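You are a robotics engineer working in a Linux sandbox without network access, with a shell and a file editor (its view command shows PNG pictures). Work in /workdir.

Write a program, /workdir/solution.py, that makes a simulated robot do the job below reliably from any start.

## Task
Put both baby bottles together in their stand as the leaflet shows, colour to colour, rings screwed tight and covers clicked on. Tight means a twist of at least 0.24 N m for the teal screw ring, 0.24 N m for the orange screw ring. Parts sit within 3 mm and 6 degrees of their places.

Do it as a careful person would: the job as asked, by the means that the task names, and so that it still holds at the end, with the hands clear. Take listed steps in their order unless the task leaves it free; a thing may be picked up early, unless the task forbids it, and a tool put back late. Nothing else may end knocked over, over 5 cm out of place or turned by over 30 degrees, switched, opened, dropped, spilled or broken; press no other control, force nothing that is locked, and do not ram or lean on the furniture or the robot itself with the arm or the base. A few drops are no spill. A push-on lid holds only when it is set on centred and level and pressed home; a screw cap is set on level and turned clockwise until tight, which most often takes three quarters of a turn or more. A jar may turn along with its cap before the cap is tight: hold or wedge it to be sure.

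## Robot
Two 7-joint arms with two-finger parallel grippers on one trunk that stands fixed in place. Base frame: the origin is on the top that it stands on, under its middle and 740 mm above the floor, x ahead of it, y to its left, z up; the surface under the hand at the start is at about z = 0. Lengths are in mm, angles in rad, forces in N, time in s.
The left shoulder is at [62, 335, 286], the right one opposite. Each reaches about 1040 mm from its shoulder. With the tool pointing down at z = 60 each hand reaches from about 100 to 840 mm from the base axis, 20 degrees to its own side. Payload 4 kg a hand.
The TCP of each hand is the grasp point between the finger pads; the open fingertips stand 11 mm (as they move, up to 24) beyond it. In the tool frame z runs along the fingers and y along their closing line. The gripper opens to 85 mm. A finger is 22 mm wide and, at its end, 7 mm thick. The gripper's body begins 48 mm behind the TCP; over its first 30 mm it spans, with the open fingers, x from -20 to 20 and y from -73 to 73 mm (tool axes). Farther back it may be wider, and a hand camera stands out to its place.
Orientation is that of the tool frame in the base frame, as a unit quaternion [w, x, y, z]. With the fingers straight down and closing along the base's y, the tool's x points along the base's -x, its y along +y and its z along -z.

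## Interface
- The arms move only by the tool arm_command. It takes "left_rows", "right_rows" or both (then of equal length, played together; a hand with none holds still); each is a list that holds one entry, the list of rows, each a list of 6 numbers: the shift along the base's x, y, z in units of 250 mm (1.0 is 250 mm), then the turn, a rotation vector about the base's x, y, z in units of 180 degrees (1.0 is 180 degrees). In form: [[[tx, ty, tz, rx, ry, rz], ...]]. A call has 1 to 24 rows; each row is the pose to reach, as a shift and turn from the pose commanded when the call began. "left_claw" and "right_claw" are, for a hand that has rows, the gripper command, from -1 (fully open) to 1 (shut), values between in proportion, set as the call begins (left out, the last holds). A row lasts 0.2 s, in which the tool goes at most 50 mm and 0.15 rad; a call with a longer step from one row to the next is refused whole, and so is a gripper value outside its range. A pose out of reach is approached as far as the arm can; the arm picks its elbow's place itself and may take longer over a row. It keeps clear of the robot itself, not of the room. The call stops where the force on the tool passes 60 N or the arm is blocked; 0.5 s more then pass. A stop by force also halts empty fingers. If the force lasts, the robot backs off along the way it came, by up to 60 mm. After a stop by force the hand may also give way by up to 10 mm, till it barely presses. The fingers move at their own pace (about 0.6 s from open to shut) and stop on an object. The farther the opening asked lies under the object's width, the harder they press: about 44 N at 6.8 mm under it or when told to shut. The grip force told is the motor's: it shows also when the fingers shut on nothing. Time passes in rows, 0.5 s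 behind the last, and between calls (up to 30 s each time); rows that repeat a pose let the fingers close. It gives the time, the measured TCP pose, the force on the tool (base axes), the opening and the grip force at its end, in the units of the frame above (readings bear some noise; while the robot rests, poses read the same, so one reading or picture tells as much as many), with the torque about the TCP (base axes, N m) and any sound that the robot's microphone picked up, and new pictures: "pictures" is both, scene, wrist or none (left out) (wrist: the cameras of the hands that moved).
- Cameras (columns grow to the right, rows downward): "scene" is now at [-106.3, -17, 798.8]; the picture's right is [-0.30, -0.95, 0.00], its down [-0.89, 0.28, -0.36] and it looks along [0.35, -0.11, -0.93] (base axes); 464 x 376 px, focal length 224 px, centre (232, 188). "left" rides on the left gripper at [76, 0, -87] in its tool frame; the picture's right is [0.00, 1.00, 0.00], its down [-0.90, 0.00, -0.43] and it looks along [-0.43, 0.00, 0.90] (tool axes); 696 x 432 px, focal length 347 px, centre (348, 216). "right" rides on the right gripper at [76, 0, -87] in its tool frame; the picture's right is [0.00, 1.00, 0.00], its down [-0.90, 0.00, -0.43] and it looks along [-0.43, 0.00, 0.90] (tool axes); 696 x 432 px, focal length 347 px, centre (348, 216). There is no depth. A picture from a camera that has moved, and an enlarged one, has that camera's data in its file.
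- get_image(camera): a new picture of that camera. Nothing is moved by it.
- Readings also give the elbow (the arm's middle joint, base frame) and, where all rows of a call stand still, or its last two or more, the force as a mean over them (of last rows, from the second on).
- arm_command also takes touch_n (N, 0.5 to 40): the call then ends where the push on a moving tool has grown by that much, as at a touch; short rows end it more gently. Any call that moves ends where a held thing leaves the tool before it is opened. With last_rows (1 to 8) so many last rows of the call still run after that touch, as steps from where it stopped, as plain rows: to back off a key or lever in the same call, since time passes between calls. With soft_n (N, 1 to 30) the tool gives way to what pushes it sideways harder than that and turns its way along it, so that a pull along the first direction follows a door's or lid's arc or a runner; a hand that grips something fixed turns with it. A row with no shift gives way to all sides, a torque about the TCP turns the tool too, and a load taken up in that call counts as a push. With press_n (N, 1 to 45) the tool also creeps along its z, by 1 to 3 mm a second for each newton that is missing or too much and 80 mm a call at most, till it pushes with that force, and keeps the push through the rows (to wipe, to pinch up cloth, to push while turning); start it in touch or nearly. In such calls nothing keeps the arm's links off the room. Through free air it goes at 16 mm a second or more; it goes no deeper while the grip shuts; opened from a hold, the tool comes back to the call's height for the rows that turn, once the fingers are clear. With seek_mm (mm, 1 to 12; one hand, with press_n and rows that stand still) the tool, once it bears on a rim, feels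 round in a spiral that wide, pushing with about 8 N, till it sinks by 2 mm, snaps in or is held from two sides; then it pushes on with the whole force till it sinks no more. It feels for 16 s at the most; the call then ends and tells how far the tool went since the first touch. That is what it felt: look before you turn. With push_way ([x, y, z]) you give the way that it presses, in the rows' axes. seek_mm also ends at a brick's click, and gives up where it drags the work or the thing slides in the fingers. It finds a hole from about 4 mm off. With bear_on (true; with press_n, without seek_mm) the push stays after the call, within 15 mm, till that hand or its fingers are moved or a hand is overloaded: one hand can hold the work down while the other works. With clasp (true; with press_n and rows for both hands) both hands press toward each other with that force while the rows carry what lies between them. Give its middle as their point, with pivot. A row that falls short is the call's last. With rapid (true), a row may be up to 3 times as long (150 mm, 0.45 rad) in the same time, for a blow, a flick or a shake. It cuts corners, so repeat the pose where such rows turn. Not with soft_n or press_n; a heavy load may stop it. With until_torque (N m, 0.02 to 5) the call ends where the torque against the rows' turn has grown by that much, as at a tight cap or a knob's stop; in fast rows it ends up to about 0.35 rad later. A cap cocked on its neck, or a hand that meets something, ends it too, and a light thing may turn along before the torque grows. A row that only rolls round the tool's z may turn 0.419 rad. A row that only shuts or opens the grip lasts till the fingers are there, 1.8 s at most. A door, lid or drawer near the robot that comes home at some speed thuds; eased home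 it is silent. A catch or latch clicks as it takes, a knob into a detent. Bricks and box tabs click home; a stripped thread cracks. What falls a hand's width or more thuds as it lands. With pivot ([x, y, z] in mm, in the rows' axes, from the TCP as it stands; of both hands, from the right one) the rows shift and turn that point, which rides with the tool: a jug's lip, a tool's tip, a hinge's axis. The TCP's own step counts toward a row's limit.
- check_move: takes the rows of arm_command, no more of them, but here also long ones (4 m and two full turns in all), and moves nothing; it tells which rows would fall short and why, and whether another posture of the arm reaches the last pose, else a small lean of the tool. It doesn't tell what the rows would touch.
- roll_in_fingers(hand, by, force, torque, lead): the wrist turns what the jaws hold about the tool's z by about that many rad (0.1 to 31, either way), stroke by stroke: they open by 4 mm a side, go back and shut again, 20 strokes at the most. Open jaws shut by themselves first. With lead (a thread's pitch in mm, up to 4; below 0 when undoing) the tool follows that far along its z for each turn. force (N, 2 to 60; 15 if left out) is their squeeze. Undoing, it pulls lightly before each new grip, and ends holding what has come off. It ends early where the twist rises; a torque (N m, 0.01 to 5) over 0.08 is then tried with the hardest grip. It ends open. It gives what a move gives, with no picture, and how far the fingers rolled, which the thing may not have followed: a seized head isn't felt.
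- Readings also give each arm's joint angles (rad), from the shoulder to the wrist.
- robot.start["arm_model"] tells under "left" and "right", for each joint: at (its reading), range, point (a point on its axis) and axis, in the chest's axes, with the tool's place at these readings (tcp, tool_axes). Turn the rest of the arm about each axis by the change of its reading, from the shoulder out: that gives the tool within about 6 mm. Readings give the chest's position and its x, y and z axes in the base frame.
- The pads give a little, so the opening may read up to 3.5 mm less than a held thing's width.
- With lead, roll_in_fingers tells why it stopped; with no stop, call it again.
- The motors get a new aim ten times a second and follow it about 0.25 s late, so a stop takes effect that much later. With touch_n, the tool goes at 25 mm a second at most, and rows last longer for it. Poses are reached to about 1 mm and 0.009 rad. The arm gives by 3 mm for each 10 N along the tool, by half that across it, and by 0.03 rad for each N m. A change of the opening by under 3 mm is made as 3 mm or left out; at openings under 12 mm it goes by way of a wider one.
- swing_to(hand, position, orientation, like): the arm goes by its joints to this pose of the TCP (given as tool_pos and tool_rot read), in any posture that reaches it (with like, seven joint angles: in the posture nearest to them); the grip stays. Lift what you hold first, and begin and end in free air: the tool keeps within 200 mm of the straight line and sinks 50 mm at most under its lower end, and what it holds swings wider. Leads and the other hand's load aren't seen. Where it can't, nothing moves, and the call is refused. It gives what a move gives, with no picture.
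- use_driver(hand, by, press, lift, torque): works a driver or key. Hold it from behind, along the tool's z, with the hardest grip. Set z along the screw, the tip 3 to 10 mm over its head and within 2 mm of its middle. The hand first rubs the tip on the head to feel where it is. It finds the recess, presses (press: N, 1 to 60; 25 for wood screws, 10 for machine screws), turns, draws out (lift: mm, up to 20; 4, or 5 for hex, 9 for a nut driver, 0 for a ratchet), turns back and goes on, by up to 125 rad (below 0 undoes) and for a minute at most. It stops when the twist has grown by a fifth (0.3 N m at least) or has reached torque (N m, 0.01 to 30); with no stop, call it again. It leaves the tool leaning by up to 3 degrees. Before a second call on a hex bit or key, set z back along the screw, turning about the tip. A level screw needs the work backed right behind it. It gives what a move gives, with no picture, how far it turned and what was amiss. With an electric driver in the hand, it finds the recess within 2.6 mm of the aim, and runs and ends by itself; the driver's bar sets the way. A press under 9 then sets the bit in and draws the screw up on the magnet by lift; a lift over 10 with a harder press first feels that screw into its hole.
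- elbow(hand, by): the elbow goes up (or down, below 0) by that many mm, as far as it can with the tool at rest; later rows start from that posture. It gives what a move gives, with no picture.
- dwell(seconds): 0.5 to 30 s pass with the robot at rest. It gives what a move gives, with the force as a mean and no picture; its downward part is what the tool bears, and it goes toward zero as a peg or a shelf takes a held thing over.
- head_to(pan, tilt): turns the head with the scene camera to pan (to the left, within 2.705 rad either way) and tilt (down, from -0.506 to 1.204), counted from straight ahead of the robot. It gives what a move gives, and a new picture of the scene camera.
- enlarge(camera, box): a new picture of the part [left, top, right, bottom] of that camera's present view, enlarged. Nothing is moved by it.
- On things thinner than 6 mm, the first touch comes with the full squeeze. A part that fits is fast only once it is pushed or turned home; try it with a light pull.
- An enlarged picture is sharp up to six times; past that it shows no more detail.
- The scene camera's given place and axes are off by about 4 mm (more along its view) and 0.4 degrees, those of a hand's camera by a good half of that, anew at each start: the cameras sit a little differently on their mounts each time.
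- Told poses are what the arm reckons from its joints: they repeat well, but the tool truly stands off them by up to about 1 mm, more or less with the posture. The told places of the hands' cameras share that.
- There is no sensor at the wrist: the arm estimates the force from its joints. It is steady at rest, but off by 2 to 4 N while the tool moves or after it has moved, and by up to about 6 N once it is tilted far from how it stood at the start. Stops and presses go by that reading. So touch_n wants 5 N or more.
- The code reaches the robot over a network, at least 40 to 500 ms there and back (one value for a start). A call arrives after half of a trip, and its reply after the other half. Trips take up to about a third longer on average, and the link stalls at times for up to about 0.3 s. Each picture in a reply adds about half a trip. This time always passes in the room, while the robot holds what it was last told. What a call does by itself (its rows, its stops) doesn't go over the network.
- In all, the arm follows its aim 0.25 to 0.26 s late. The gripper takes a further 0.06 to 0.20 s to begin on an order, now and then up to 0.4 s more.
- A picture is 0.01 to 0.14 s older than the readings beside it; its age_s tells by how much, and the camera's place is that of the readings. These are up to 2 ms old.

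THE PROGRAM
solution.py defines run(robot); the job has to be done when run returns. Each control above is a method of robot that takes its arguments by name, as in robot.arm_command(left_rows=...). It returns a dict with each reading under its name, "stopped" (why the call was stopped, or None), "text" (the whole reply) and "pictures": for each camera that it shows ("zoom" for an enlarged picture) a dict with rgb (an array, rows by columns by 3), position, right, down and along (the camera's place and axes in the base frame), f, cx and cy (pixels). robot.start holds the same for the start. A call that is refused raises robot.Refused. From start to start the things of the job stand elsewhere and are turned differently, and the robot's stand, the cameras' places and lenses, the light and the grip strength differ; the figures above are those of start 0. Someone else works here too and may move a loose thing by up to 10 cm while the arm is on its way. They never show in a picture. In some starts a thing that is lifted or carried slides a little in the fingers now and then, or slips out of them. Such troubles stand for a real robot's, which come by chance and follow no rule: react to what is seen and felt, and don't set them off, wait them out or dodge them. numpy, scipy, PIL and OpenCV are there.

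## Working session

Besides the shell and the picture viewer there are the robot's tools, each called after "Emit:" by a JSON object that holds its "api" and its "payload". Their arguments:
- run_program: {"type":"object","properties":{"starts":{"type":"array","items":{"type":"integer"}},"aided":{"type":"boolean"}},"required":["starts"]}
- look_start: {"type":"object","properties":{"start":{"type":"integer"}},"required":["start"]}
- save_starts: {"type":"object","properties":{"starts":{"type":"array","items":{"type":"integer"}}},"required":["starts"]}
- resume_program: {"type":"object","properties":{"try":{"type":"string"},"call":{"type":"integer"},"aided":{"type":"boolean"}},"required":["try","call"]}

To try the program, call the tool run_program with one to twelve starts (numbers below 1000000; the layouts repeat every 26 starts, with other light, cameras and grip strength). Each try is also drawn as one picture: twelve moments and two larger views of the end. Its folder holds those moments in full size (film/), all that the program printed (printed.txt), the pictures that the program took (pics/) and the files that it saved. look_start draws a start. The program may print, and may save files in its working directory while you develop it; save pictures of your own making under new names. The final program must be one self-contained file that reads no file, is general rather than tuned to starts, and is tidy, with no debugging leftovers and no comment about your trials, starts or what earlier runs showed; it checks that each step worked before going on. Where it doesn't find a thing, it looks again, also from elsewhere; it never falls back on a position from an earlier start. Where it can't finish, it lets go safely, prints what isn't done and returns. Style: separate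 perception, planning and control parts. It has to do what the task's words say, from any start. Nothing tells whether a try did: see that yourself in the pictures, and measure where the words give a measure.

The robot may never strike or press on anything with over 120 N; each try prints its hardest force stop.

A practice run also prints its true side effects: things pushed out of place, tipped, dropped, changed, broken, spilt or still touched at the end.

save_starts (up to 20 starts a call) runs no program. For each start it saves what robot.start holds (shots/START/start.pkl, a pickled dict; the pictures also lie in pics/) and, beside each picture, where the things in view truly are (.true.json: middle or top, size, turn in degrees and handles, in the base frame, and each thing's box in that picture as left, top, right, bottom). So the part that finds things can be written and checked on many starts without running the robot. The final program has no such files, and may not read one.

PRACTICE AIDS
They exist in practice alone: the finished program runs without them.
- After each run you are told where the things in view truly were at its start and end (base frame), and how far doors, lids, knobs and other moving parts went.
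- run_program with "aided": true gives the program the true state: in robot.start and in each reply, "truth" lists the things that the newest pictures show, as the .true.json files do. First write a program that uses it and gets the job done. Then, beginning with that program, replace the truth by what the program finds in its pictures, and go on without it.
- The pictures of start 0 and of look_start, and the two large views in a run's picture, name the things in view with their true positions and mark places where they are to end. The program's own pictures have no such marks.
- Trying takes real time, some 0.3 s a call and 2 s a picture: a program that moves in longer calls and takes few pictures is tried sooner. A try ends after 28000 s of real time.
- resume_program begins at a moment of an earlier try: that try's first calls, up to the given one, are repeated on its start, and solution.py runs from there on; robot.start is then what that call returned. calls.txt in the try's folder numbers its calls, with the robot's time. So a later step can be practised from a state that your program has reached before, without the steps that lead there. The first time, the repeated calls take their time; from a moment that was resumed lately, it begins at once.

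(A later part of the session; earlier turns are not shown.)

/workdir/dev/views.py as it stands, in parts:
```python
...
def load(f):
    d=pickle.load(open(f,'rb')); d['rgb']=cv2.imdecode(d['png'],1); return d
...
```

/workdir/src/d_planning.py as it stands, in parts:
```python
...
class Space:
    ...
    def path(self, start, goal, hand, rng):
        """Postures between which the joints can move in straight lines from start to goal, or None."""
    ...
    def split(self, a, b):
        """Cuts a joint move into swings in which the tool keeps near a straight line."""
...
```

```bash
cd /workdir; sed -n 275,318p src/d_planning.py; cat dev/build_aid.py dev/aid.py dev/aid_eyes.py dev/aid_survey.txt dev/views.py dev/truth.py dev/offline.py
```

```text
        return [q for a, b in zip(way, way[1:]) for q in self.split(a, b)]

    def split(self, a, b):
        """Cuts a joint move into swings in which the tool keeps near a straight line."""
        places = self.arm.forward(np.linspace(a, b, 13))[0][:, :3, 3]
        stray = np.linalg.norm(places - np.linspace(places[0], places[-1], 13), axis=1).max()
        if stray < 130 and places[:, 2].min() > places[[0, -1], 2].min() - 25:
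            return [b]
        return self.split(a, (a + b) / 2) + self.split((a + b) / 2, b)


@dataclass
class Grasp:
    side: str
    tool: np.ndarray  # the tool's pose in the part's frame, as the part lies
    hold: np.ndarray  # the part's pose in the tool frame, once it is held
    opening: float
    squeeze: float
    posture: np.ndarray = None  # at the hover pose
    lifted: np.ndarray = None  # the posture after the lift
    lift: float = 0.0
    cost: float = 0.0
    key: tuple = ()
    shove: np.ndarray = None  # a shift over the table that takes the place of the lift


@dataclass
class Reach:
    side: str
    poses: list  # of the tool, from outside to the grasp
    outside: np.ndarray  # the posture at the first pose
    there: np.ndarray  # and at the last
    cost: float


def pinch(height, width, lean, spin=0.0, depth=5):
    """The tool's pose in a part's frame, with the lowest point of the pads at the given height."""
    corner = (11 - depth) * np.clip(-lean / 0.45, -1, 1)
    drop = depth * np.cos(lean) + (11 - abs(corner)) * abs(np.sin(lean))
    return frame((height + drop) * Z) @ turn(Z, spin) @ turn(Y, lean) @ DOWN @ frame([-corner, 0, depth - finger_tip(width)])


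def release_pose(seat, kind, hold):
    """Where a held part is let go: on its seat, but for a vent as far above it as keeps the fingers off the rim."""
r=lambda f:open('/workdir/'+f).read()
dbg="def DEBUG(*a): print('  [%.0f]'%JOB.link.readings['clock'],*a)\n"
open('/workdir/solution.py','w').write(r('src/a_geometry.py')+r('src/b_shapes.py')+dbg+r('dev/aid.py')+r('dev/aid_eyes.py')+r('src/d_planning.py')+r('src/e_control.py')+r('src/f_job.py').replace('    SURVEY\n',r('dev/aid_survey.txt')))
def thing_of(t):
    n=t['name']; c=np.array(t['centre'],float); yaw=np.radians(t['yaw']); tl=np.radians(t['tilt'])
    kind=[k for s,k in (('leaflet','leaflet'),('stand','stand'),('holder','holder'),('vent','vent'),('teat','teat'),('ring','ring'),('cover','cover'),('star','bottle')) if s in n][0]
    colour='teal' if 'teal' in n else 'orange' if 'orange' in n else None
    H={'leaflet':265,'stand':34,'holder':66,'vent':106,'teat':35.7,'ring':20.4,'cover':47,'bottle':106.3}[kind]
    if kind in('leaflet','stand'): return Thing(kind,frame(c*(1,1,0),rot_about(Z,yaw)))
    ax=Z
    if kind=='vent' and t['tilt']>60: ax=np.array([np.sin(tl)*np.sin(yaw),-np.sin(tl)*np.cos(yaw),np.cos(tl)])
    p=c-ax*H/2
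    if abs(p[2])<1.2 and t['tilt']<2: p[2]=0
    return Thing(kind,along(p,ax),colour)
import pickle
LOG=[]
class AV:
    def __init__(s,**k): s.__dict__.update(k)
class Eyes:
    def __init__(s,world): s.world=world; s.n=0
    def save(s,pic,**k):
        d={a:b for a,b in pic.items() if a!='rgb'}; d['png']=cv2.imencode('.png',pic['rgb'])[1]; d.update(k); d['truth']=JOB.link.readings.get('truth')
        d['things']=[(t.kind,t.colour,t.well,t.pose) for t in s.world.things]
        d['clock']=JOB.link.readings['clock']
        pickle.dump(d,open('view%03d.pkl'%s.n,'wb')); s.n+=1
    def hand_view(s,pic,side,pose,width):
        import inspect
        h=JOB.hands[side]
        s.save(pic,side=side,tool=pose,width=width,load=h.load and (h.load.kind,h.load.colour),hold=h.hold,where=inspect.stack()[2].function,line=inspect.stack()[2].lineno)
        return AV(truth=[thing_of(t) for t in JOB.link.readings['truth']],raw=JOB.link.readings['truth'])
    def match(s,view,part,r=130):
        c=[(np.linalg.norm(t.middle()-part.middle()),i) for i,t in enumerate(view.truth) if t.kind==part.kind and t.colour==part.colour]
        return min(c)[1] if c and min(c)[0]<r else None
    def review(s,view):
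        seen=[]
        for part in s.world.things:
            if part.well or any(h.load is part for h in JOB.hands.values()): continue
            i=s.match(view,part,60)
            if i is not None:
                t=view.truth[i]
                if part.kind in('vent','stand','leaflet') or view.raw[i]['tilt']>20: part.pose=t.pose
                else: part.pose=frame(t.pose[:3,3],part.pose[:3,:3])
                if view.raw[i]['tilt']>20 and part.kind!='vent': DEBUG('TIPPED',view.raw[i])
                seen.append(part); view.truth[i]=Thing('x',t.pose)
        for t,raw in zip(view.truth,view.raw):
            if t.kind in ORDER+('holder','stand') and t.middle()[2]<56 and raw['foot_top_z'][0]<3:
                c=[p for p in s.world.all(t.kind) if p.colour==t.colour and p not in seen and not p.well and np.linalg.norm(p.middle()-t.middle())<130 and not any(h.load is p for h in JOB.hands.values())]
                if c: DEBUG('MOVED',raw); c[0].pose=t.pose; seen.append(c[0])
                elif not any(p.kind==t.kind and np.linalg.norm(p.middle()-t.middle())<60 for p in s.world.things): DEBUG('NEW',raw); s.world.things.append(t); seen.append(t)
        return seen+[p for p in s.world.things if p.well]
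    def in_hand(s,view,part,tool):
        H={'vent':106,'teat':35.7,'ring':20.4,'cover':47,'bottle':106.3}[part.kind]
        mid=apply(part.pose,H/2*Z[None])[0]
        c=[(np.linalg.norm(mid-r['centre']),k) for k,(t,r) in enumerate(zip(view.truth,view.raw)) if t.kind==part.kind]
        if not c or min(c)[0]>25: return False
        r=view.raw[min(c)[1]]; d=r['centre']-mid
        if np.linalg.norm(d)>2.2 or abs(np.radians(r['tilt'])-tilt_of(part.pose))>0.06: DEBUG('inhand',part,(d@tool[:3,:3]).round(1),r['tilt'],round(np.degrees(tilt_of(part.pose))))
        part.pose=moved(part.pose,d); return True
    def on_stand(s,view,well):
        st=s.world.all('stand')[0]; i=s.match(view,st,200)
        if i is not None:
            new=view.truth[i].pose
            if distance(new,st.pose)>3: DEBUG('STAND MOVED',view.raw[i])
            for p in s.world.things:
                if p.well: p.pose=new@np.linalg.inv(st.pose)@p.pose
            st.pose=new
        for p in s.world.mounted(well): s.mounted(view,p)
        return True
    def mounted(s,view,part):
        i=s.match(view,part,25)
        if i is not None:
            part.pose=view.truth[i].pose@turn(Y,np.radians(view.raw[i]['tilt']))
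            import inspect
            if inspect.stack()[1].function!='on_stand': DEBUG('mounted',part,view.raw[i]['centre'],view.raw[i]['tilt'],view.raw[i]['yaw'],[r['yaw'] for r in view.raw if part.well+' star' in r['name']])
def resting(kind,pose):
    if kind=='vent':
        ax=unit(pose[:3,2]*(1,1,0))*np.cos(0.17)+Z*np.sin(0.17)
        p=frame(pose[:3,3]*(1,1,0)+3.5*Z,aimed(pose,np.eye(4),along(ORIGIN,ax))[:3,:3]); return p
    return frame(pose[:3,3]*(1,1,0),aimed(pose,np.eye(4),np.eye(4))[:3,:3])
    def survey(self):
        global JOB; JOB=self
        st=self.link.robot.start
        self.eyes.save(st['pictures']['scene'],where='start',head=st['head pan, tilt'])
        self.world.things=[thing_of(t) for t in st['truth']]
        lf=self.world.all('leaflet')[0]; nrm=lf.pose[:3,1]
        self.world.edges=[(nrm,lf.pose[:3,3]@nrm+140,True)]
        for h in self.hands.values():
            self.eyes.save(st['pictures'][h.side],side=h.side,tool=h.pose,width=h.width,load=None,where='start')
        for h in self.hands.values(): self.park(h)
        self.eyes.save(self.link.picture('scene'),where='scene')
        self.eyes.review(AV(truth=[thing_of(t) for t in self.link.readings['truth']],raw=self.link.readings['truth']))
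        for x in (40,160,280):
            for y in (20,130,240):
                self.eyes.save(self.link.picture('scene',[x,y,x+155,y+126]),where='tile')
    def find(self,kind,well):
        if not self.world.loose(kind,well):
            for h in self.hands.values():
                if h.joints[3]>1.0 or abs(h.joints[1])>0.2: self.eyes.review(self.look(h))
        if not self.world.loose(kind,well):
            for h in self.hands.values(): self.park(h)
            self.eyes.save(self.link.picture('scene'),where='scene')
            self.eyes.review(AV(truth=[thing_of(t) for t in self.link.readings['truth']],raw=self.link.readings['truth']))
        if not self.world.loose(kind,well): raise Trouble('not found')
        return self.world.loose(kind,well)
    def find_stand(self): pass
import sys,pickle,glob,cv2,numpy as np
def load(f):
    d=pickle.load(open(f,'rb')); d['rgb']=cv2.imdecode(d['png'],1); return d
if __name__=='__main__':
    run=sys.argv[1]; fs=sorted(glob.glob(f'/workdir/runs/{run}/view*.pkl'))
    if len(sys.argv)==2:
        for f in fs:
            d=pickle.load(open(f,'rb')); print(f[-7:-4],d['clock'],d['where'],d.get('side'),d.get('width'),d.get('load'),d['tool'][:3,3].round() if 'tool' in d else '')
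    else:
        cols=int(sys.argv[2]); sc=float(sys.argv[3]); ims=[]
        for k in sys.argv[4:]:
            d=load(fs[int(k)]); im=cv2.resize(d['rgb'][...,::-1],None,fx=sc,fy=sc,interpolation=cv2.INTER_AREA); cv2.putText(im,f"{k} {d['where']} {d['clock']}",(3,14),0,0.5,(0,255,255),1); ims.append(im)
        h=max(i.shape[0] for i in ims); w=max(i.shape[1] for i in ims); M=np.zeros((-(-len(ims)//cols)*h,cols*w,3),np.uint8)
        for k,i in enumerate(ims): r,c=divmod(k,cols); M[r*h:r*h+i.shape[0],c*w:c*w+i.shape[1]]=i
        cv2.imwrite('/workdir/view/v.png',M)
import json,glob,numpy as np
def truth(n):
    out=[]
    for f in sorted(glob.glob(f'/workdir/shots/{n}/**/*.true.json',recursive=True)):
        d=json.load(open(f)); d=d if isinstance(d,list) else d.get('things',d)
        for t in d:
            if not any(t['name']==o['name'] and t['centre']==o['centre'] for o in out): out.append(t)
    return out
import sys,glob,pickle,time,json,numpy as np
sys.path.insert(0,'/workdir/dev')
from truth import truth
for f in sorted(glob.glob('/workdir/src/[abd]_*.py')): exec(compile(open(f).read(),f,'exec'))
exec(open('/workdir/dev/aid.py').read())
def setup(n):
    st=pickle.load(open(f'/workdir/shots/{n}/start.pkl','rb'))
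    arms={s:ArmModel(st['arm_model'][s],st['chest position']) for s in('left','right')}
    w=World(); w.things=[thing_of(t) for t in truth(n)]
    if len(w.all('holder'))==1:
        h=w.all('holder')[0].pose[:3,3]; x={240:960,140:860,960:240,860:140}.get(int(h[0]))
        if x: w.things.append(Thing('holder',frame([x,h[1],0])))
    lf=w.all('leaflet')[0]; nrm=lf.pose[:3,1]
    w.edges=[(nrm,lf.pose[:3,3]@nrm+135,True)]
    Q={s:np.array(st[s+'_joint angles']) for s in arms}
    return st,arms,w,Q,Planner(arms,w,lambda s:Q[s])
```

```bash
cd /workdir; ls runs; for s in 8 20; do echo == $s; cut -c1-400 runs/024_start$s/printed.txt | head -40; done; echo; cut -c1-260 runs/024_start3/printed.txt | head -90
```

```text
002_start1
004_start0
005_start0
006_start0
007_start0
008_start10
009_start10
010_start10
011_start10
012_start10
013_start10
014_start10
015_start10
016_start10
017_start10
018_start10
019_start10
020_start1
020_start10
021_start1
022_start10
023_start3
023_start8
024_start20
024_start3
024_start8
== 8
  [19] NEW {'name': 'tube holder', 'centre': [860.0, 25.0, 33.0], 'size': [60.0, 60.0, 66.0], 'yaw': 90.0, 'tilt': 0, 'foot_top_z': [0.0, 66.0]}
28 s: the teal bottle slipped out of the right hand
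28 s: the teal bottle is no longer in the right hand
34 s: not found
35 s: not found
35 s: not found
35 s: not found
35 s: not found
Giving up: the bottle of the teal bottle would not go in place
Not done: bottle of the teal bottle, bottle of the orange bottle, vent of the teal bottle, vent of the orange bottle, teat of the teal bottle, teat of the orange bottle, ring of the teal bottle, ring of the orange bottle, cover of the teal bottle, cover of the orange bottle
== 20
  [15] NEW {'name': 'tube holder', 'centre': [860.0, 25.0, 33.0], 'size': [60.0, 60.0, 66.0], 'yaw': 90.0, 'tilt': 0, 'foot_top_z': [0.0, 66.0]}
  [39] mounted teal bottle [431.0, 163.0, 61.0] 0 -95.0 [-95.0]
40 s: the bottle of the teal bottle is in place
  [62] SWING left [0.251, 0.524, -0.096, 1.274, 0.183, 1.148, 1.745] [0.257, 0.511, -0.09, 1.286, 0.185, 1.144, 1.748] [0.555, 0.051, -0.052, 0.901, 0.019, 0.497, 2.477] [256. 256. 256. 256. 255. 255. 255. 254. 254.] [108. 108. 108. 107. 107. 107. 107. 106. 106.]
62 s: the orange bottle slipped out of the left hand
62 s: the orange bottle is no longer in the left hand
  [63] NEW {'name': 'orange star bottle', 'centre': [761.0, 198.0, 27.0], 'size': [54.0, 54.0, 106.0], 'yaw': 95.0, 'tilt': 90, 'foot_top_z': [-5.0, 58.0]}
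  [68] TIPPED {'name': 'orange star bottle', 'centre': [761.0, 198.0, 27.0], 'size': [54.0, 54.0, 106.0], 'yaw': 95.0, 'tilt': 90, 'foot_top_z': [-5.0, 58.0]}
  [70] TIPPED {'name': 'orange star bottle', 'centre': [761.0, 198.0, 27.0], 'size': [54.0, 54.0, 106.0], 'yaw': 95.0, 'tilt': 90, 'foot_top_z': [-5.0, 58.0]}
76 s: the fingers missed the orange bottle
  [82] TIPPED {'name': 'orange star bottle', 'centre': [761.0, 198.0, 27.0], 'size': [54.0, 54.0, 106.0], 'yaw': 95.0, 'tilt': 90, 'foot_top_z': [-5.0, 58.0]}
  [84] TIPPED {'name': 'orange star bottle', 'centre': [761.0, 198.0, 27.0], 'size': [54.0, 54.0, 106.0], 'yaw': 95.0, 'tilt': 90, 'foot_top_z': [-5.0, 58.0]}
90 s: the fingers missed the orange bottle
  [98] TIPPED {'name': 'orange star bottle', 'centre': [761.0, 198.0, 27.0], 'size': [54.0, 54.0, 106.0], 'yaw': 95.0, 'tilt': 90, 'foot_top_z': [-5.0, 58.0]}
  [99] TIPPED {'name': 'orange star bottle', 'centre': [761.0, 198.0, 27.0], 'size': [54.0, 54.0, 106.0], 'yaw': 95.0, 'tilt': 90, 'foot_top_z': [-5.0, 58.0]}
103 s: the fingers missed the orange bottle
  [111] TIPPED {'name': 'orange star bottle', 'centre': [761.0, 198.0, 27.0], 'size': [54.0, 54.0, 106.0], 'yaw': 95.0, 'tilt': 90, 'foot_top_z': [-5.0, 58.0]}
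  [112] TIPPED {'name': 'orange star bottle', 'centre': [761.0, 198.0, 27.0], 'size': [54.0, 54.0, 106.0], 'yaw': 95.0, 'tilt': 90, 'foot_top_z': [-5.0, 58.0]}
118 s: the fingers missed the orange bottle
  [125] TIPPED {'name': 'orange star bottle', 'centre': [761.0, 198.0, 27.0], 'size': [54.0, 54.0, 106.0], 'yaw': 95.0, 'tilt': 90, 'foot_top_z': [-5.0, 58.0]}
  [126] TIPPED {'name': 'orange star bottle', 'centre': [761.0, 198.0, 27.0], 'size': [54.0, 54.0, 106.0], 'yaw': 95.0, 'tilt': 90, 'foot_top_z': [-5.0, 58.0]}
130 s: the fingers missed the orange bottle
Giving up: the bottle of the orange bottle would not go in place
Not done: bottle of the orange bottle, vent of the teal bottle, vent of the orange bottle, teat of the teal bottle, teat of the orange bottle, ring of the teal bottle, ring of the orange bottle, cover of the teal bottle, cover of the orange bottle

  [44] mounted teal bottle [659.0, -61.0, 61.0] 0 143.0 [143.0]
45 s: the bottle of the teal bottle is in place
  [49] NEW {'name': 'tube holder', 'centre': [960.0, -25.0, 33.0], 'size': [60.0, 60.0, 66.0], 'yaw': -90.0, 'tilt': 0, 'foot_top_z': [0.0, 66.0]}
  [71] mounted orange bottle [562.0, -53.0, 61.0] 0 -94.0 [-94.0]
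72 s: the bottle of the orange bottle is in place
  [109] mounted vent [658.0, -60.0, 75.0] 0 42.0 [143.0]
110 s: the vent of the teal bottle is in place
  [145] mounted vent [562.0, -53.0, 75.0] 0 43.0 [-94.0]
147 s: the vent of the orange bottle is in place
  [181] mounted teat [659.0, -60.0, 134.0] 0 -121.0 [143.0]
183 s: the teat of the teal bottle is in place
  [218] mounted teat [563.0, -53.0, 134.0] 0 76.0 [-94.0]
220 s: the teat of the orange bottle is in place
  [248] mounted teal ring [659.0, -60.0, 116.0] 0 29.0 [143.0]
  [252] SWING left [0.782, 1.028, 0.937, 0.829, -1.042, 1.426, 1.19] [0.6, 0.05, 0.0, 0.9, 0.0, 0.5, 1.19] [0.073, 0.047, 0.086, 0.902, -0.031, 0.497, -0.536] [148. 164. 185. 209. 236. 238. 206. 183. 175.] [84. 84. 85. 86. 89. 91. 94. 63. 71.]
252 s: swing_to was refused: it found no way there; nothing moved
  [292] stroke [[0.0, 135.5], [0.9, 136.2], [1.7, 135.8], [2.6, 135.2], [3.5, 134.0], [4.3, 133.4], [5.2, 132.5]] 130.12797402824924
  [321] stroke [[0.0, 135.5], [0.9, 136.2], [1.7, 135.8], [2.6, 135.2], [3.5, 134.0], [4.3, 133.4], [5.2, 132.5], [6.1, 132.0], [6.9, 131.1], [7.8, 130.4], [8.7, 129.9], [9.5, 129.1], [10.4, 129.0]] 130.12797402824924
  [340] stroke [[0.0, 135.5], [0.9, 136.2], [1.7, 135.8], [2.6, 135.2], [3.5, 134.0], [4.3, 133.4], [5.2, 132.5], [6.1, 132.0], [6.9, 131.1], [7.8, 130.4], [8.7, 129.9], [9.5, 129.1], [10.4, 129.0], [11.3, 129.4]] 130.12797402824924
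  [341] mounted teal ring [659.0, -59.0, 111.0] 0 103.0 [22.0]
  [386] twist 0.18 0.17600000000000002 [ 0.54  0.3  -0.72] [ 0.25 -0.18  0.47] [-0.7  0.8  0.2] 25.6 25.3 53.4 52.6
  [389] twist 0.2 0.17600000000000002 [ 0.77  0.07 -0.58] [ 0.12 -0.15  0.18] [-0.6  1.2 -0.3] 26.0 25.1 53.4 52.6
  [393] twist 0.2 0.17600000000000002 [ 0.81  0.03 -0.41] [ 0.15 -0.25  0.3 ] [-0.5  1.9  0.1] 25.0 24.8 53.4 52.3
  [397] twist 0.23 0.17600000000000002 [ 0.35  0.27 -0.25] [-0.02 -0.2   0.12] [-1.7  1.1 -1.3] 25.8 22.9 51.5 51.9
  [408] twist 0.29 0.17600000000000002 [ 0.37  0.46 -0.43] [ 0.22 -0.18  0.2 ] [-1.3  0.5  1.4] 25.5 26.4 53.4 52.6
  [412] twist 0.29 0.17600000000000002 [ 0.51  0.35 -0.41] [ 0.31 -0.2   0.21] [-1.2  0.7  0.1] 26.0 25.5 53.4 52.6
  [416] twist 0.29 0.17600000000000002 [ 0.71  0.08 -0.08] [ 0.    0.07 -0.16] [-1.3  1.1  0.6] 25.4 24.8 53.4 52.3
  [420] twist 0.29 0.17600000000000002 [0.46 0.47 0.09] [ 0.22 -0.03 -0.32] [-1.8  0.9  1.5] 25.5 23.8 53.4 51.9
  [431] twist 0.29 0.17600000000000002 [ 0.71 -0.14 -0.13] [-0.16  0.15  0.1 ] [-0.3  1.2 -0.7] 25.5 26.4 53.4 52.6
  [435] twist 0.29 0.17600000000000002 [ 0.68 -0.1  -0.45] [-0.03 -0.03  0.22] [-1.2  1.9 -1.2] 25.6 25.4 53.4 52.6
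  [439] twist 0.29 0.17600000000000002 [0.69 0.06 0.18] [-0.13 -0.27 -0.52] [-0.7  1.  -0.4] 25.7 25.4 53.4 52.3
  [443] twist 0.29 0.17600000000000002 [ 0.77 -0.23  0.06] [-0.28  0.19 -0.26] [-1.9  1.2 -1. ] 25.8 24.3 53.4 51.9
  [452] twist 0.49 0.17600000000000002 [ 0.35  0.3  -0.71] [ 0.25 -0.03  0.25] [-1.9  1.9 -0.7] 25.3 25.8 53.4 52.6
The teal ring took a twist of 0.49 N m.
470 s: the ring of the teal bottle is in place
  [506] mounted orange ring [563.0, -53.0, 116.0] 0 3.0 [-94.0]
  [549] stroke [[0.0, 135.5], [0.9, 136.3], [1.7, 135.7], [2.6, 135.1], [3.5, 132.7], [4.3, 131.9], [5.2, 131.4]] 130.12797402824924
549 s: no room to turn the ring
  [587] stroke [[0.0, 132.5], [0.9, 133.5], [1.7, 133.0], [2.6, 132.5], [3.5, 129.8], [4.3, 129.1], [5.2, 128.9]] 130.12797402824924
  [606] stroke [[0.0, 132.5], [0.9, 133.5], [1.7, 133.0], [2.6, 132.5], [3.5, 129.8], [4.3, 129.1], [5.2, 128.9], [6.1, 129.2]] 130.12797402824924
  [607] mounted orange ring [564.0, -52.0, 111.0] 0 76.0 [147.0]
  [661] twist 0.41 0.63 [-0.05 -0.15 -1.06] [0.13 0.1  0.62] [-4.4  0.4 -1.2] 26.0 25.5 53.0 52.3
  [665] twist 0.55 0.63 [ 0.27 -0.59 -1.1 ] [0.04 0.32 0.48] [-4.7  0.  -2.8] 26.0 25.4 52.6 52.3
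The orange ring took a twist of 0.55 N m.
688 s: the ring of the orange bottle is in place
  [724] mounted teal cover [660.0, -60.0, 134.0] 0 127.0 [20.0]
  [737] click 156.38646796935666 ['snap']
737 s: the cover of the teal bottle is in place
  [766] mounted orange cover [564.0, -54.0, 134.0] 0 17.0 [141.0]
  [778] click 156.18646796935667 ['snap', 'snap']
778 s: the cover of the orange bottle is in place
Both bottles are put together.
```

```bash
cd /workdir; ls runs/024_start8 runs/024_start20 | head -80; cut -c1-220 runs/024_start8/calls.txt | sed -n 12,40p; echo; cut -c1-220 runs/024_start20/calls.txt | sed -n 40,70p
```

```text
runs/024_start20:
calls.txt
film
film.png
pics
printed.txt
solution.py
view000.pkl
view001.pkl
view002.pkl
view003.pkl
view004.pkl
view005.pkl
view006.pkl
view007.pkl
view008.pkl
view009.pkl
view010.pkl
view011.pkl
view012.pkl
view013.pkl
view014.pkl
view015.pkl
view016.pkl
view017.pkl
view018.pkl
view019.pkl
view020.pkl
view021.pkl
view022.pkl
view023.pkl
view024.pkl
view025.pkl
view026.pkl
view027.pkl
view028.pkl
view029.pkl
view030.pkl
view031.pkl
view032.pkl
view033.pkl
view034.pkl
view035.pkl
view036.pkl

runs/024_start8:
calls.txt
film
film.png
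pics
printed.txt
solution.py
view000.pkl
view001.pkl
view002.pkl
view003.pkl
view004.pkl
view005.pkl
view006.pkl
view007.pkl
view008.pkl
view009.pkl
view010.pkl
view011.pkl
view012.pkl
view013.pkl
view014.pkl
view015.pkl
view016.pkl
view017.pkl
view018.pkl
view019.pkl
view020.pkl
view021.pkl
12 11.2 s enlarge
13 11.5 s enlarge
14 11.7 s enlarge
15 13.9 s arm_command
16 18.7 s swing_to
17 18.9 s get_image
18 20.2 s arm_command
19 20.3 s get_image
20 22.9 s arm_command
21 24.5 s arm_command
22 25.7 s arm_command
23 28.2 s arm_command
24 28.3 s get_image
25 29.8 s arm_command
26 30.0 s get_image
27 33.5 s swing_to
28 33.6 s get_image
29 35.3 s arm_command
30 35.5 s get_image
31 35.7 s get_image
32 35.9 s get_image
33 36.1 s get_image

40 42.1 s arm_command
41 44.2 s swing_to
42 44.3 s get_image
43 45.6 s arm_command
44 45.7 s get_image
45 47.0 s arm_command
46 48.7 s arm_command
47 50.2 s swing_to
48 50.3 s get_image
49 51.6 s arm_command
50 51.7 s get_image
51 54.2 s arm_command
52 55.8 s arm_command
53 57.0 s arm_command
54 59.4 s arm_command
55 59.5 s get_image
56 61.8 s swing_to
57 61.9 s get_image
58 63.4 s arm_command
59 63.5 s get_image
60 65.5 s arm_command
61 68.2 s swing_to
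62 68.3 s get_image
63 69.6 s arm_command
64 69.7 s get_image
65 72.2 s arm_command
66 73.2 s arm_command
67 74.2 s arm_command
68 75.6 s arm_command
69 77.0 s arm_command
70 78.8 s arm_command
```

```bash
cd /workdir; python3 dev/views.py 024_start8 | tail -12; python3 dev/views.py 024_start20 | sed -n 13,32p
```

```text
010 9.7 tile None None None 
011 9.7 tile None None None 
012 9.7 tile None None None 
013 18.7 take right 60.1 None [689. -12. 183.]
014 20.2 take right 60.5 None [692.  -2. 150.]
015 28.2 attempt right 35.2 ('bottle', 'teal') [695.   8. 226.]
016 29.8 find right 51.3 None [695.   8. 226.]
017 33.5 scene None None None 
018 35.3 scene None None None 
019 35.3 scene None None None 
020 35.3 scene None None None 
021 35.3 scene None None None 
012 8.1 tile None None None 
013 15.2 take left 60.5 None [467.  32. 184.]
014 16.6 take left 60.5 None [467.  32. 149.]
015 24.5 take left 38.7 ('bottle', 'teal') [467.  31. 225.]
016 26.4 mount left 38.7 ('bottle', 'teal') [433. 163. 231.]
017 28.4 mount left 38.7 ('bottle', 'teal') [432. 162. 161.]
018 31.1 mount left 38.7 ('bottle', 'teal') [432. 162. 146.]
019 38.9 mount left 54.3 None [432. 162. 157.]
020 44.2 take left 60.5 None [593. 186. 184.]
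021 45.6 take left 60.5 None [592. 186. 149.]
022 50.2 take left 60.5 None [638. 149. 183.]
023 51.6 take left 60.5 None [638. 149. 150.]
024 59.4 take left 39.2 ('bottle', 'orange') [638. 149. 223.]
025 61.8 attempt left 34.8 ('bottle', 'orange') [621. 187. 280.]
026 63.4 find left 50.8 None [621. 187. 280.]
027 68.2 take left 60.7 None [750. 218. 156.]
028 69.6 take left 60.7 None [755. 208. 124.]
029 82.3 take left 60.7 None [745. 214. 157.]
030 83.7 take left 60.7 None [752. 207. 123.]
031 97.5 take left 60.7 None [755. 219. 156.]
```

```bash
cd /workdir; python3 dev/views.py 024_start8 3 0.7 13 14 15 && cp view/v.png view/a.png; python3 dev/views.py 024_start20 3 0.7 15 22 23 24 25 27; python3 - <<'E'
import sys; sys.path.insert(0,'/workdir/dev')
from views import load
import numpy as np
for r,ks in (('024_start8',(13,14,15)),('024_start20',(15,16,23,24,25))):
  for k in ks:
    d=load(f'/workdir/runs/{r}/view{k:03d}.pkl')
    print(r,k,d['tool'][:3,3].round(1),d['tool'][:3,2].round(2),d['width'],[(t['name'],t['centre'],t['tilt']) for t in d['truth'] if 'star' in t['name']])
E
```

```text
024_start8 13 [689.  -12.3 183.2] [ 0.07  0.29 -0.96] 60.1 [('teal star bottle', [695.0, 9.0, 53.0], 0), ('orange star bottle', [387.0, 175.0, 53.0], 0)]
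024_start8 14 [692.3  -2.3 149.8] [ 0.07  0.28 -0.96] 60.5 [('teal star bottle', [695.0, 9.0, 53.0], 0), ('orange star bottle', [387.0, 175.0, 53.0], 0)]
024_start8 15 [694.8   7.6 226.4] [ 0.08  0.28 -0.96] 35.2 [('teal star bottle', [696.0, 10.0, 53.0], 0), ('orange star bottle', [387.0, 175.0, 53.0], 0)]
024_start20 15 [467.3  31.3 224.9] [ 0.   -0.01 -1.  ] 38.7 [('teal star bottle', [467.0, 31.0, 164.0], 1), ('orange star bottle', [592.0, 186.0, 53.0], 0)]
024_start20 16 [432.7 163.  231. ] [ 0.  0. -1.] 38.7 [('teal star bottle', [433.0, 163.0, 170.0], 1), ('orange star bottle', [592.0, 186.0, 53.0], 0)]
024_start20 23 [638.4 149.1 149.6] [ 0.  0. -1.] 60.5 [('teal star bottle', [431.0, 163.0, 61.0], 0), ('orange star bottle', [638.0, 149.0, 53.0], 0)]
024_start20 24 [638.1 149.  223.3] [-0.01  0.   -1.  ] 39.2 [('teal star bottle', [431.0, 163.0, 61.0], 0), ('orange star bottle', [638.0, 148.0, 163.0], 0)]
024_start20 25 [621.2 187.1 280. ] [ 0.23  0.05 -0.97] 34.8 [('teal star bottle', [431.0, 163.0, 61.0], 0), ('orange star bottle', [763.0, 197.0, 28.0], 89)]
```

View /workdir/view/v.png

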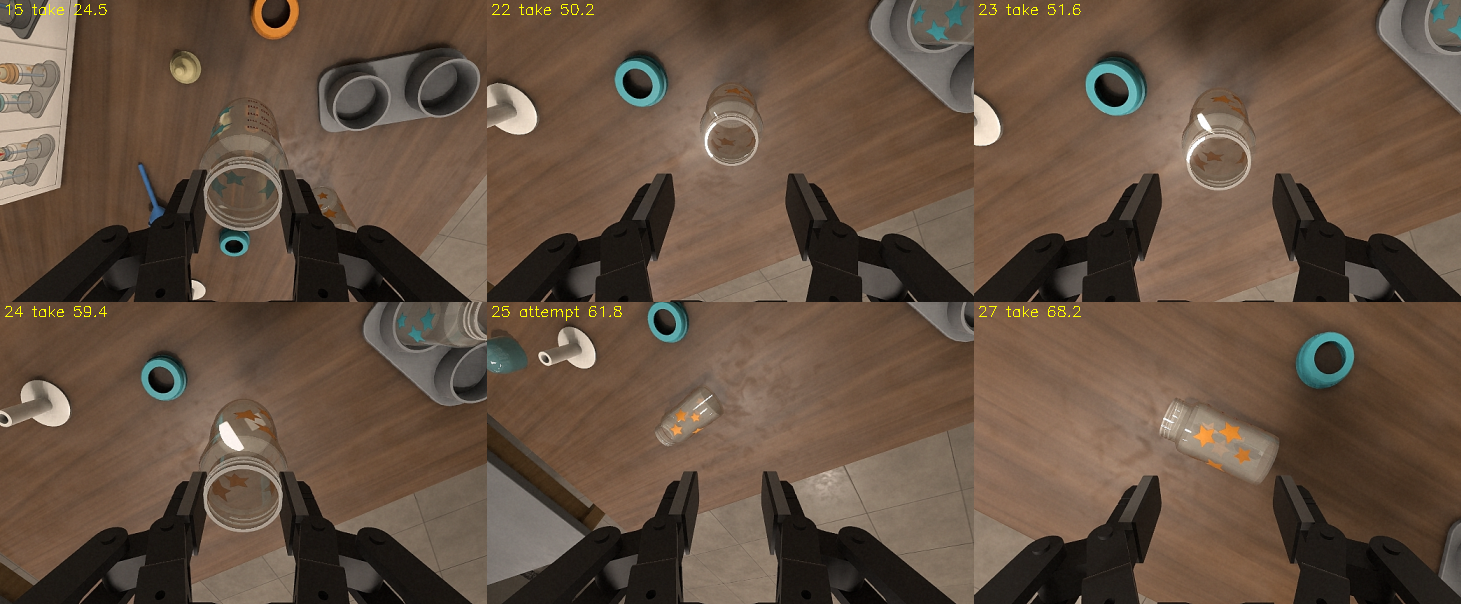

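```bash
cd /workdir
python3 - <<'E'
import sys; sys.path.insert(0,'/workdir/dev')
from views import load
import numpy as np, cv2
d=load('/workdir/runs/024_start8/view004.pkl'); print({k:v for k,v in d.items() if k not in('png','rgb','truth','things')}, d['rgb'].shape)
E
python3 dev/views.py 024_start8 3 0.62 4 7 10 5 8 11 6 9 12
```

```text
{'position': array([-81.6,   2.9, 821.8]), 'right': array([ 0.0362, -0.9993,  0.    ]), 'down': array([-0.758 , -0.0275, -0.6517]), 'along': array([ 0.6513,  0.0236, -0.7585]), 'f': 650.6, 'cx': 573.7, 'cy': 501.3, 'age_s': 0.032, 'where': 'tile', 'clock': 9.7} (376, 464, 3)
```

View /workdir/view/v.png

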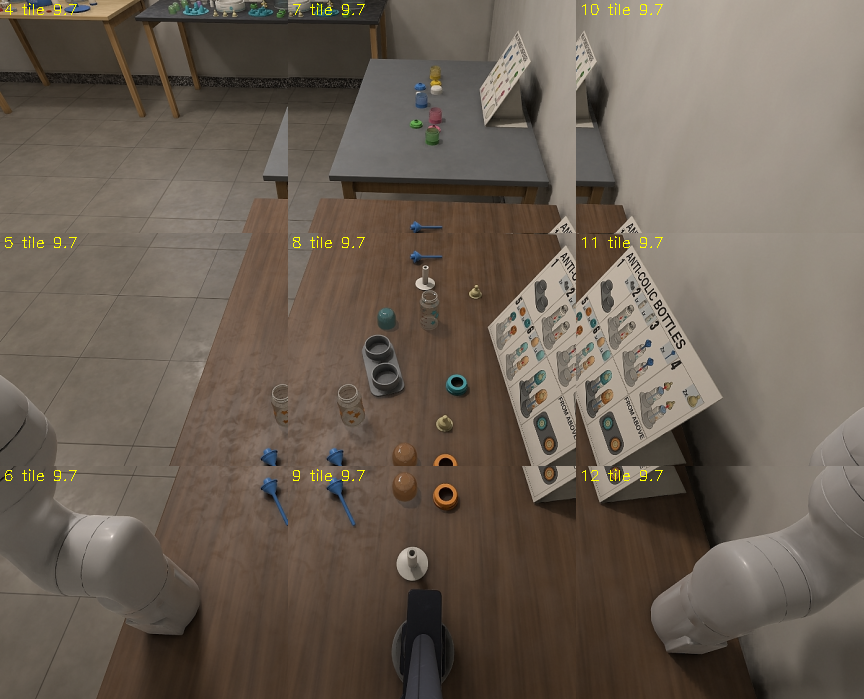

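```bash
cd /workdir; ls shots/0 shots/0/pics; cat dev/mont.py; python3 dev/mont.py view/v.png 5 0.72 $(for i in $(seq 0 14); do ls shots/$i/pics/*scene.png; done)
```

```text
shots/0:
pics
start.pkl

shots/0/pics:
000_left.json
000_left.png
000_left.true.json
000_right.json
000_right.png
000_right.true.json
000_scene.json
000_scene.png
000_scene.true.json
import sys, cv2, numpy as np
def mont(files, cols, out, scale=1):
    ims=[cv2.imread(f) for f in files]
    ims=[cv2.resize(i,None,fx=scale,fy=scale,interpolation=cv2.INTER_CUBIC if scale>=1 else cv2.INTER_AREA) for i in ims]
    h=max(i.shape[0] for i in ims); w=max(i.shape[1] for i in ims)
    rows=(len(ims)+cols-1)//cols
    M=np.zeros((rows*h,cols*w,3),np.uint8)
    for k,i in enumerate(ims):
        r,c=divmod(k,cols); M[r*h:r*h+i.shape[0],c*w:c*w+i.shape[1]]=i
        lab=files[k].split('/')[-1][:-4] if 'shots' not in files[k] else files[k].split('/')[1]
        cv2.putText(M,lab,(c*w+3,r*h+14),0,0.5,(0,255,255),1)
    cv2.imwrite(out,M)
if __name__=='__main__':
    mont(sys.argv[4:],int(sys.argv[2]),sys.argv[1],float(sys.argv[3]))
```

View /workdir/view/v.png

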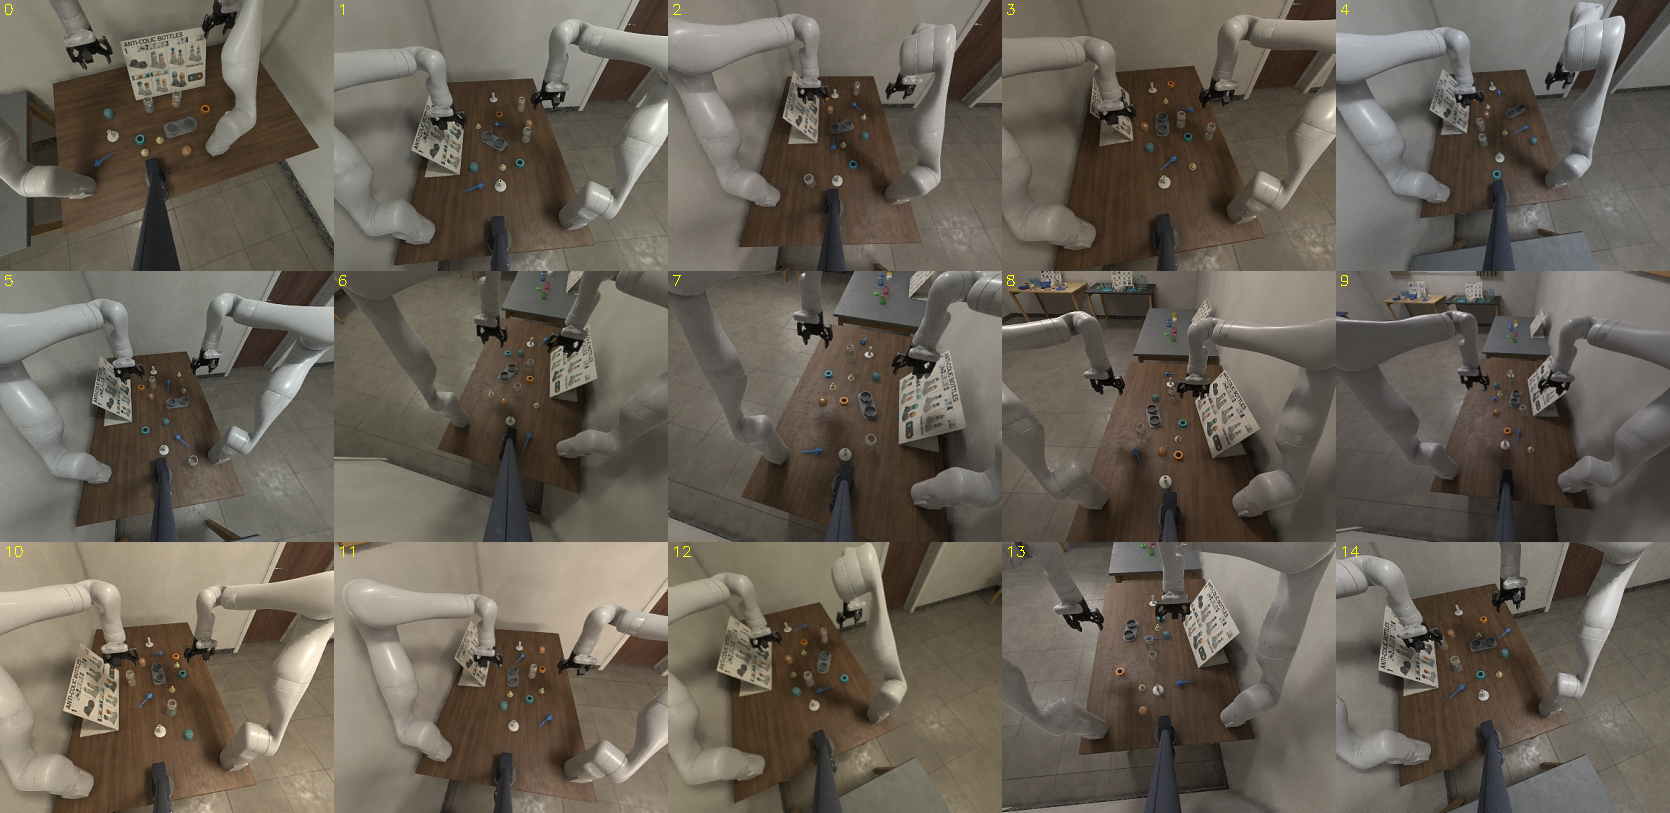

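```bash
cd /workdir; python3 dev/views.py 024_start3 | sed -n 14,200p | awk '{printf "%s %s %s %s %s%s z%s | ", $1,$3,$4,$5,$6,$7,$NF; if(NR%3==0) print ""}'; cat > dev/crop.py <<'E'
import sys,glob,cv2,numpy as np
sys.path.insert(0,'/workdir/dev')
from views import load
run=sys.argv[1]; cols=int(sys.argv[2]); sc=float(sys.argv[3]); x0,y0,x1,y1=map(int,sys.argv[4].split(','))
fs=sorted(glob.glob(f'/workdir/runs/{run}/view*.pkl')); ims=[]
for k in sys.argv[5:]:
    d=load(fs[int(k)]); im=cv2.resize(np.ascontiguousarray(d['rgb'][y0:y1,x0:x1,::-1]),None,fx=sc,fy=sc,interpolation=cv2.INTER_CUBIC); cv2.putText(im,f"{k} {d['where']}",(3,14),0,0.5,(0,255,255),1); ims.append(im)
h,w=ims[0].shape[:2]; M=np.zeros((-(-len(ims)//cols)*h,cols*w,3),np.uint8)
for k,i in enumerate(ims): r,c=divmod(k,cols); M[r*h:r*h+h,c*w:c*w+w]=i
cv2.imwrite('/workdir/view/v.png',M)
E
```

```text
013 take right 60.1 None[ z184.] | 014 take right 60.1 None[ z149.] | 015 take right 38.6 ('bottle','teal') z224.] | 
016 mount right 38.6 ('bottle','teal') z230.] | 017 mount right 38.6 ('bottle','teal') z161.] | 018 mount right 38.6 ('bottle','teal') z144.] | 
019 mount right 54.2 None[658. z156.] | 020 take right 60.5 None[ z184.] | 021 take right 60.5 None[ z148.] | 
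022 take right 38.6 ('bottle','orange') z224.] | 023 mount right 38.6 ('bottle','orange') z230.] | 024 mount right 38.6 ('bottle','orange') z161.] | 
025 mount right 38.6 ('bottle','orange') z146.] | 026 mount right 54.2 None[561. z156.] | 027 take right 58.5 None[ z81.] | 
028 take right 58.5 None[ z55.] | 029 take right 36.3 ('vent',None) z173.] | 030 mount right 36.3 ('vent',None) z285.] | 
031 mount right 36.3 ('vent',None) z233.] | 032 mount right 36.3 ('vent',None) z150.] | 033 mount right 52.3 None[654. z174.] | 
034 take right 58.5 None[ z82.] | 035 take right 58.5 None[ z56.] | 036 take right 36.3 ('vent',None) z172.] | 
037 mount right 36.3 ('vent',None) z285.] | 038 mount right 36.3 ('vent',None) z231.] | 039 mount right 36.3 ('vent',None) z149.] | 
040 mount right 52.3 None[558. z174.] | 041 take right 49.5 None[ z96.] | 042 take right 49.5 None[ z63.] | 
043 take right 23.8 ('teat',None) z139.] | 044 mount right 23.8 ('teat',None) z235.] | 045 mount right 23.8 ('teat',None) z170.] | 
046 mount right 23.8 ('teat',None) z164.] | 047 mount right 44.1 None[657. z189.] | 048 take left 49.1 None[ z97.] | 
049 take left 49.1 None[ z61.] | 050 take left 23.0 ('teat',None) z137.] | 051 mount left 23.0 ('teat',None) z236.] | 
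052 mount left 23.0 ('teat',None) z167.] | 053 mount left 23.0 ('teat',None) z160.] | 054 mount left 44.1 None[562. z186.] | 
055 take left 73.3 None[ z91.] | 056 take left 73.3 None[ z58.] | 057 take left 52.3 ('ring','teal') z134.] | 
058 mount left 52.3 ('ring','teal') z256.] | 059 mount left 52.3 ('ring','teal') z188.] | 060 mount left 52.3 ('ring','teal') z154.] | 
061 mount left 67.5 None[658. z166.] | 062 come_over right 64.4 None[659. z186.] | 063 screw right 62.4 None[659. z179.] | 
064 around right 70.6 None[ z119.] | 065 around left 71.0 None[637. z233.] | 066 take right 73.7 None[ z63.] | 
067 take right 73.7 None[ z42.] | 068 take right 52.6 ('ring','orange') z132.] | 069 mount right 52.6 ('ring','orange') z226.] | 
070 mount right 52.6 ('ring','orange') z184.] | 071 mount right 52.6 ('ring','orange') z152.] | 072 mount right 67.1 None[557. z162.] | 
073 come_over left 64.0 None[563. z185.] | 074 come_over right 64.0 None[562. z185.] | 075 screw right 62.4 None[565. z179.] | 
076 around left 70.6 None[498. z133.] | 077 around right 70.6 None[563. z235.] | 078 take right 73.7 None[460. z92.] | 
079 take right 73.7 None[452. z59.] | 080 take right 50.7 ('cover','teal') z135.] | 081 mount right 50.7 ('cover','teal') z256.] | 
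082 mount right 50.7 ('cover','teal') z189.] | 083 mount right 53.4 ('cover','teal') z158.] | 084 mount right 67.9 None[660. z168.] | 
085 come_over right 64.0 None[660. z232.] | 086 take right 73.3 None[599. z92.] | 087 take right 73.3 None[599. z58.] | 
088 take right 51.1 ('cover','orange') z133.] | 089 mount right 51.1 ('cover','orange') z257.] | 090 mount right 51.1 ('cover','orange') z187.] | 
091 mount right 53.8 ('cover','orange') z156.] | 092 mount right 67.9 None[564. z166.] | 093 come_over right 64.0 None[564. z231.] | 
```

```bash
cd /workdir; python3 dev/crop.py 024_start3 5 1.0 170,50,526,380 16 17 18 19 29 30 31 32 33 43 44 45 46 47 57
```

```text
(no output)
```

View /workdir/view/v.png

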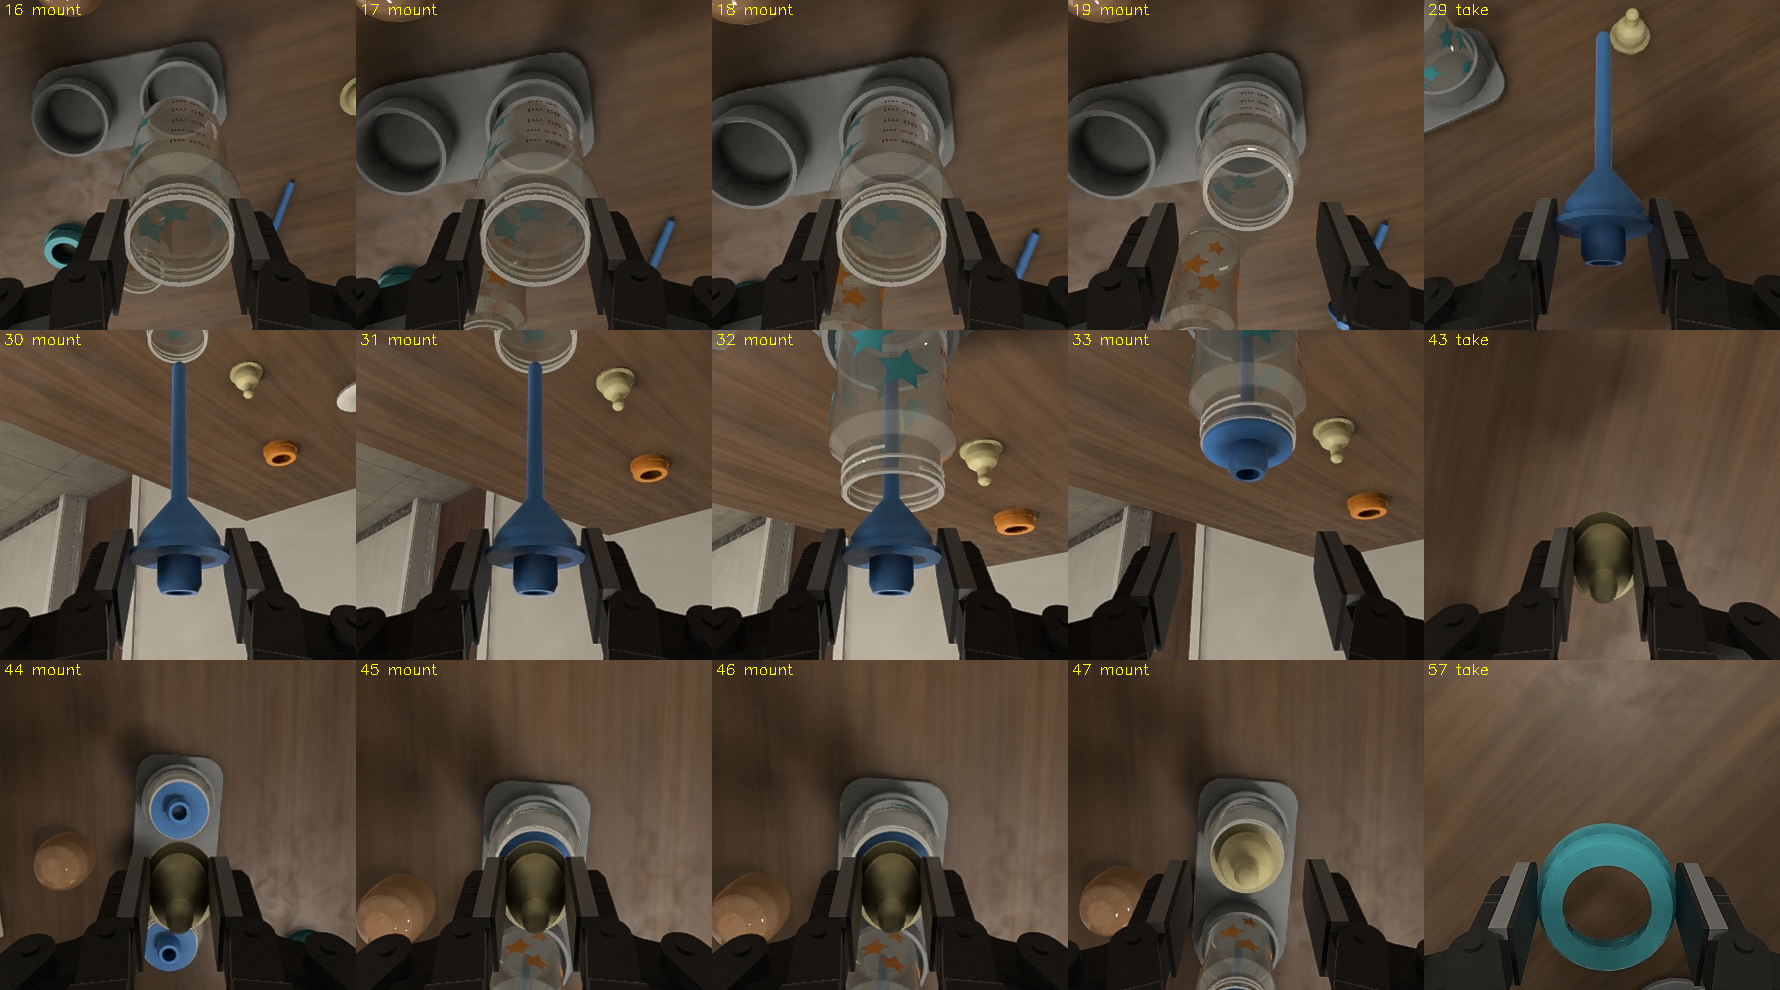

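```bash
cd /workdir; python3 dev/crop.py 024_start3 5 1.0 170,50,526,380 58 59 60 61 63 64 65 66 69 72 76 81 83 85 87 88 89 91 92 93
```

```text
(no output)
```

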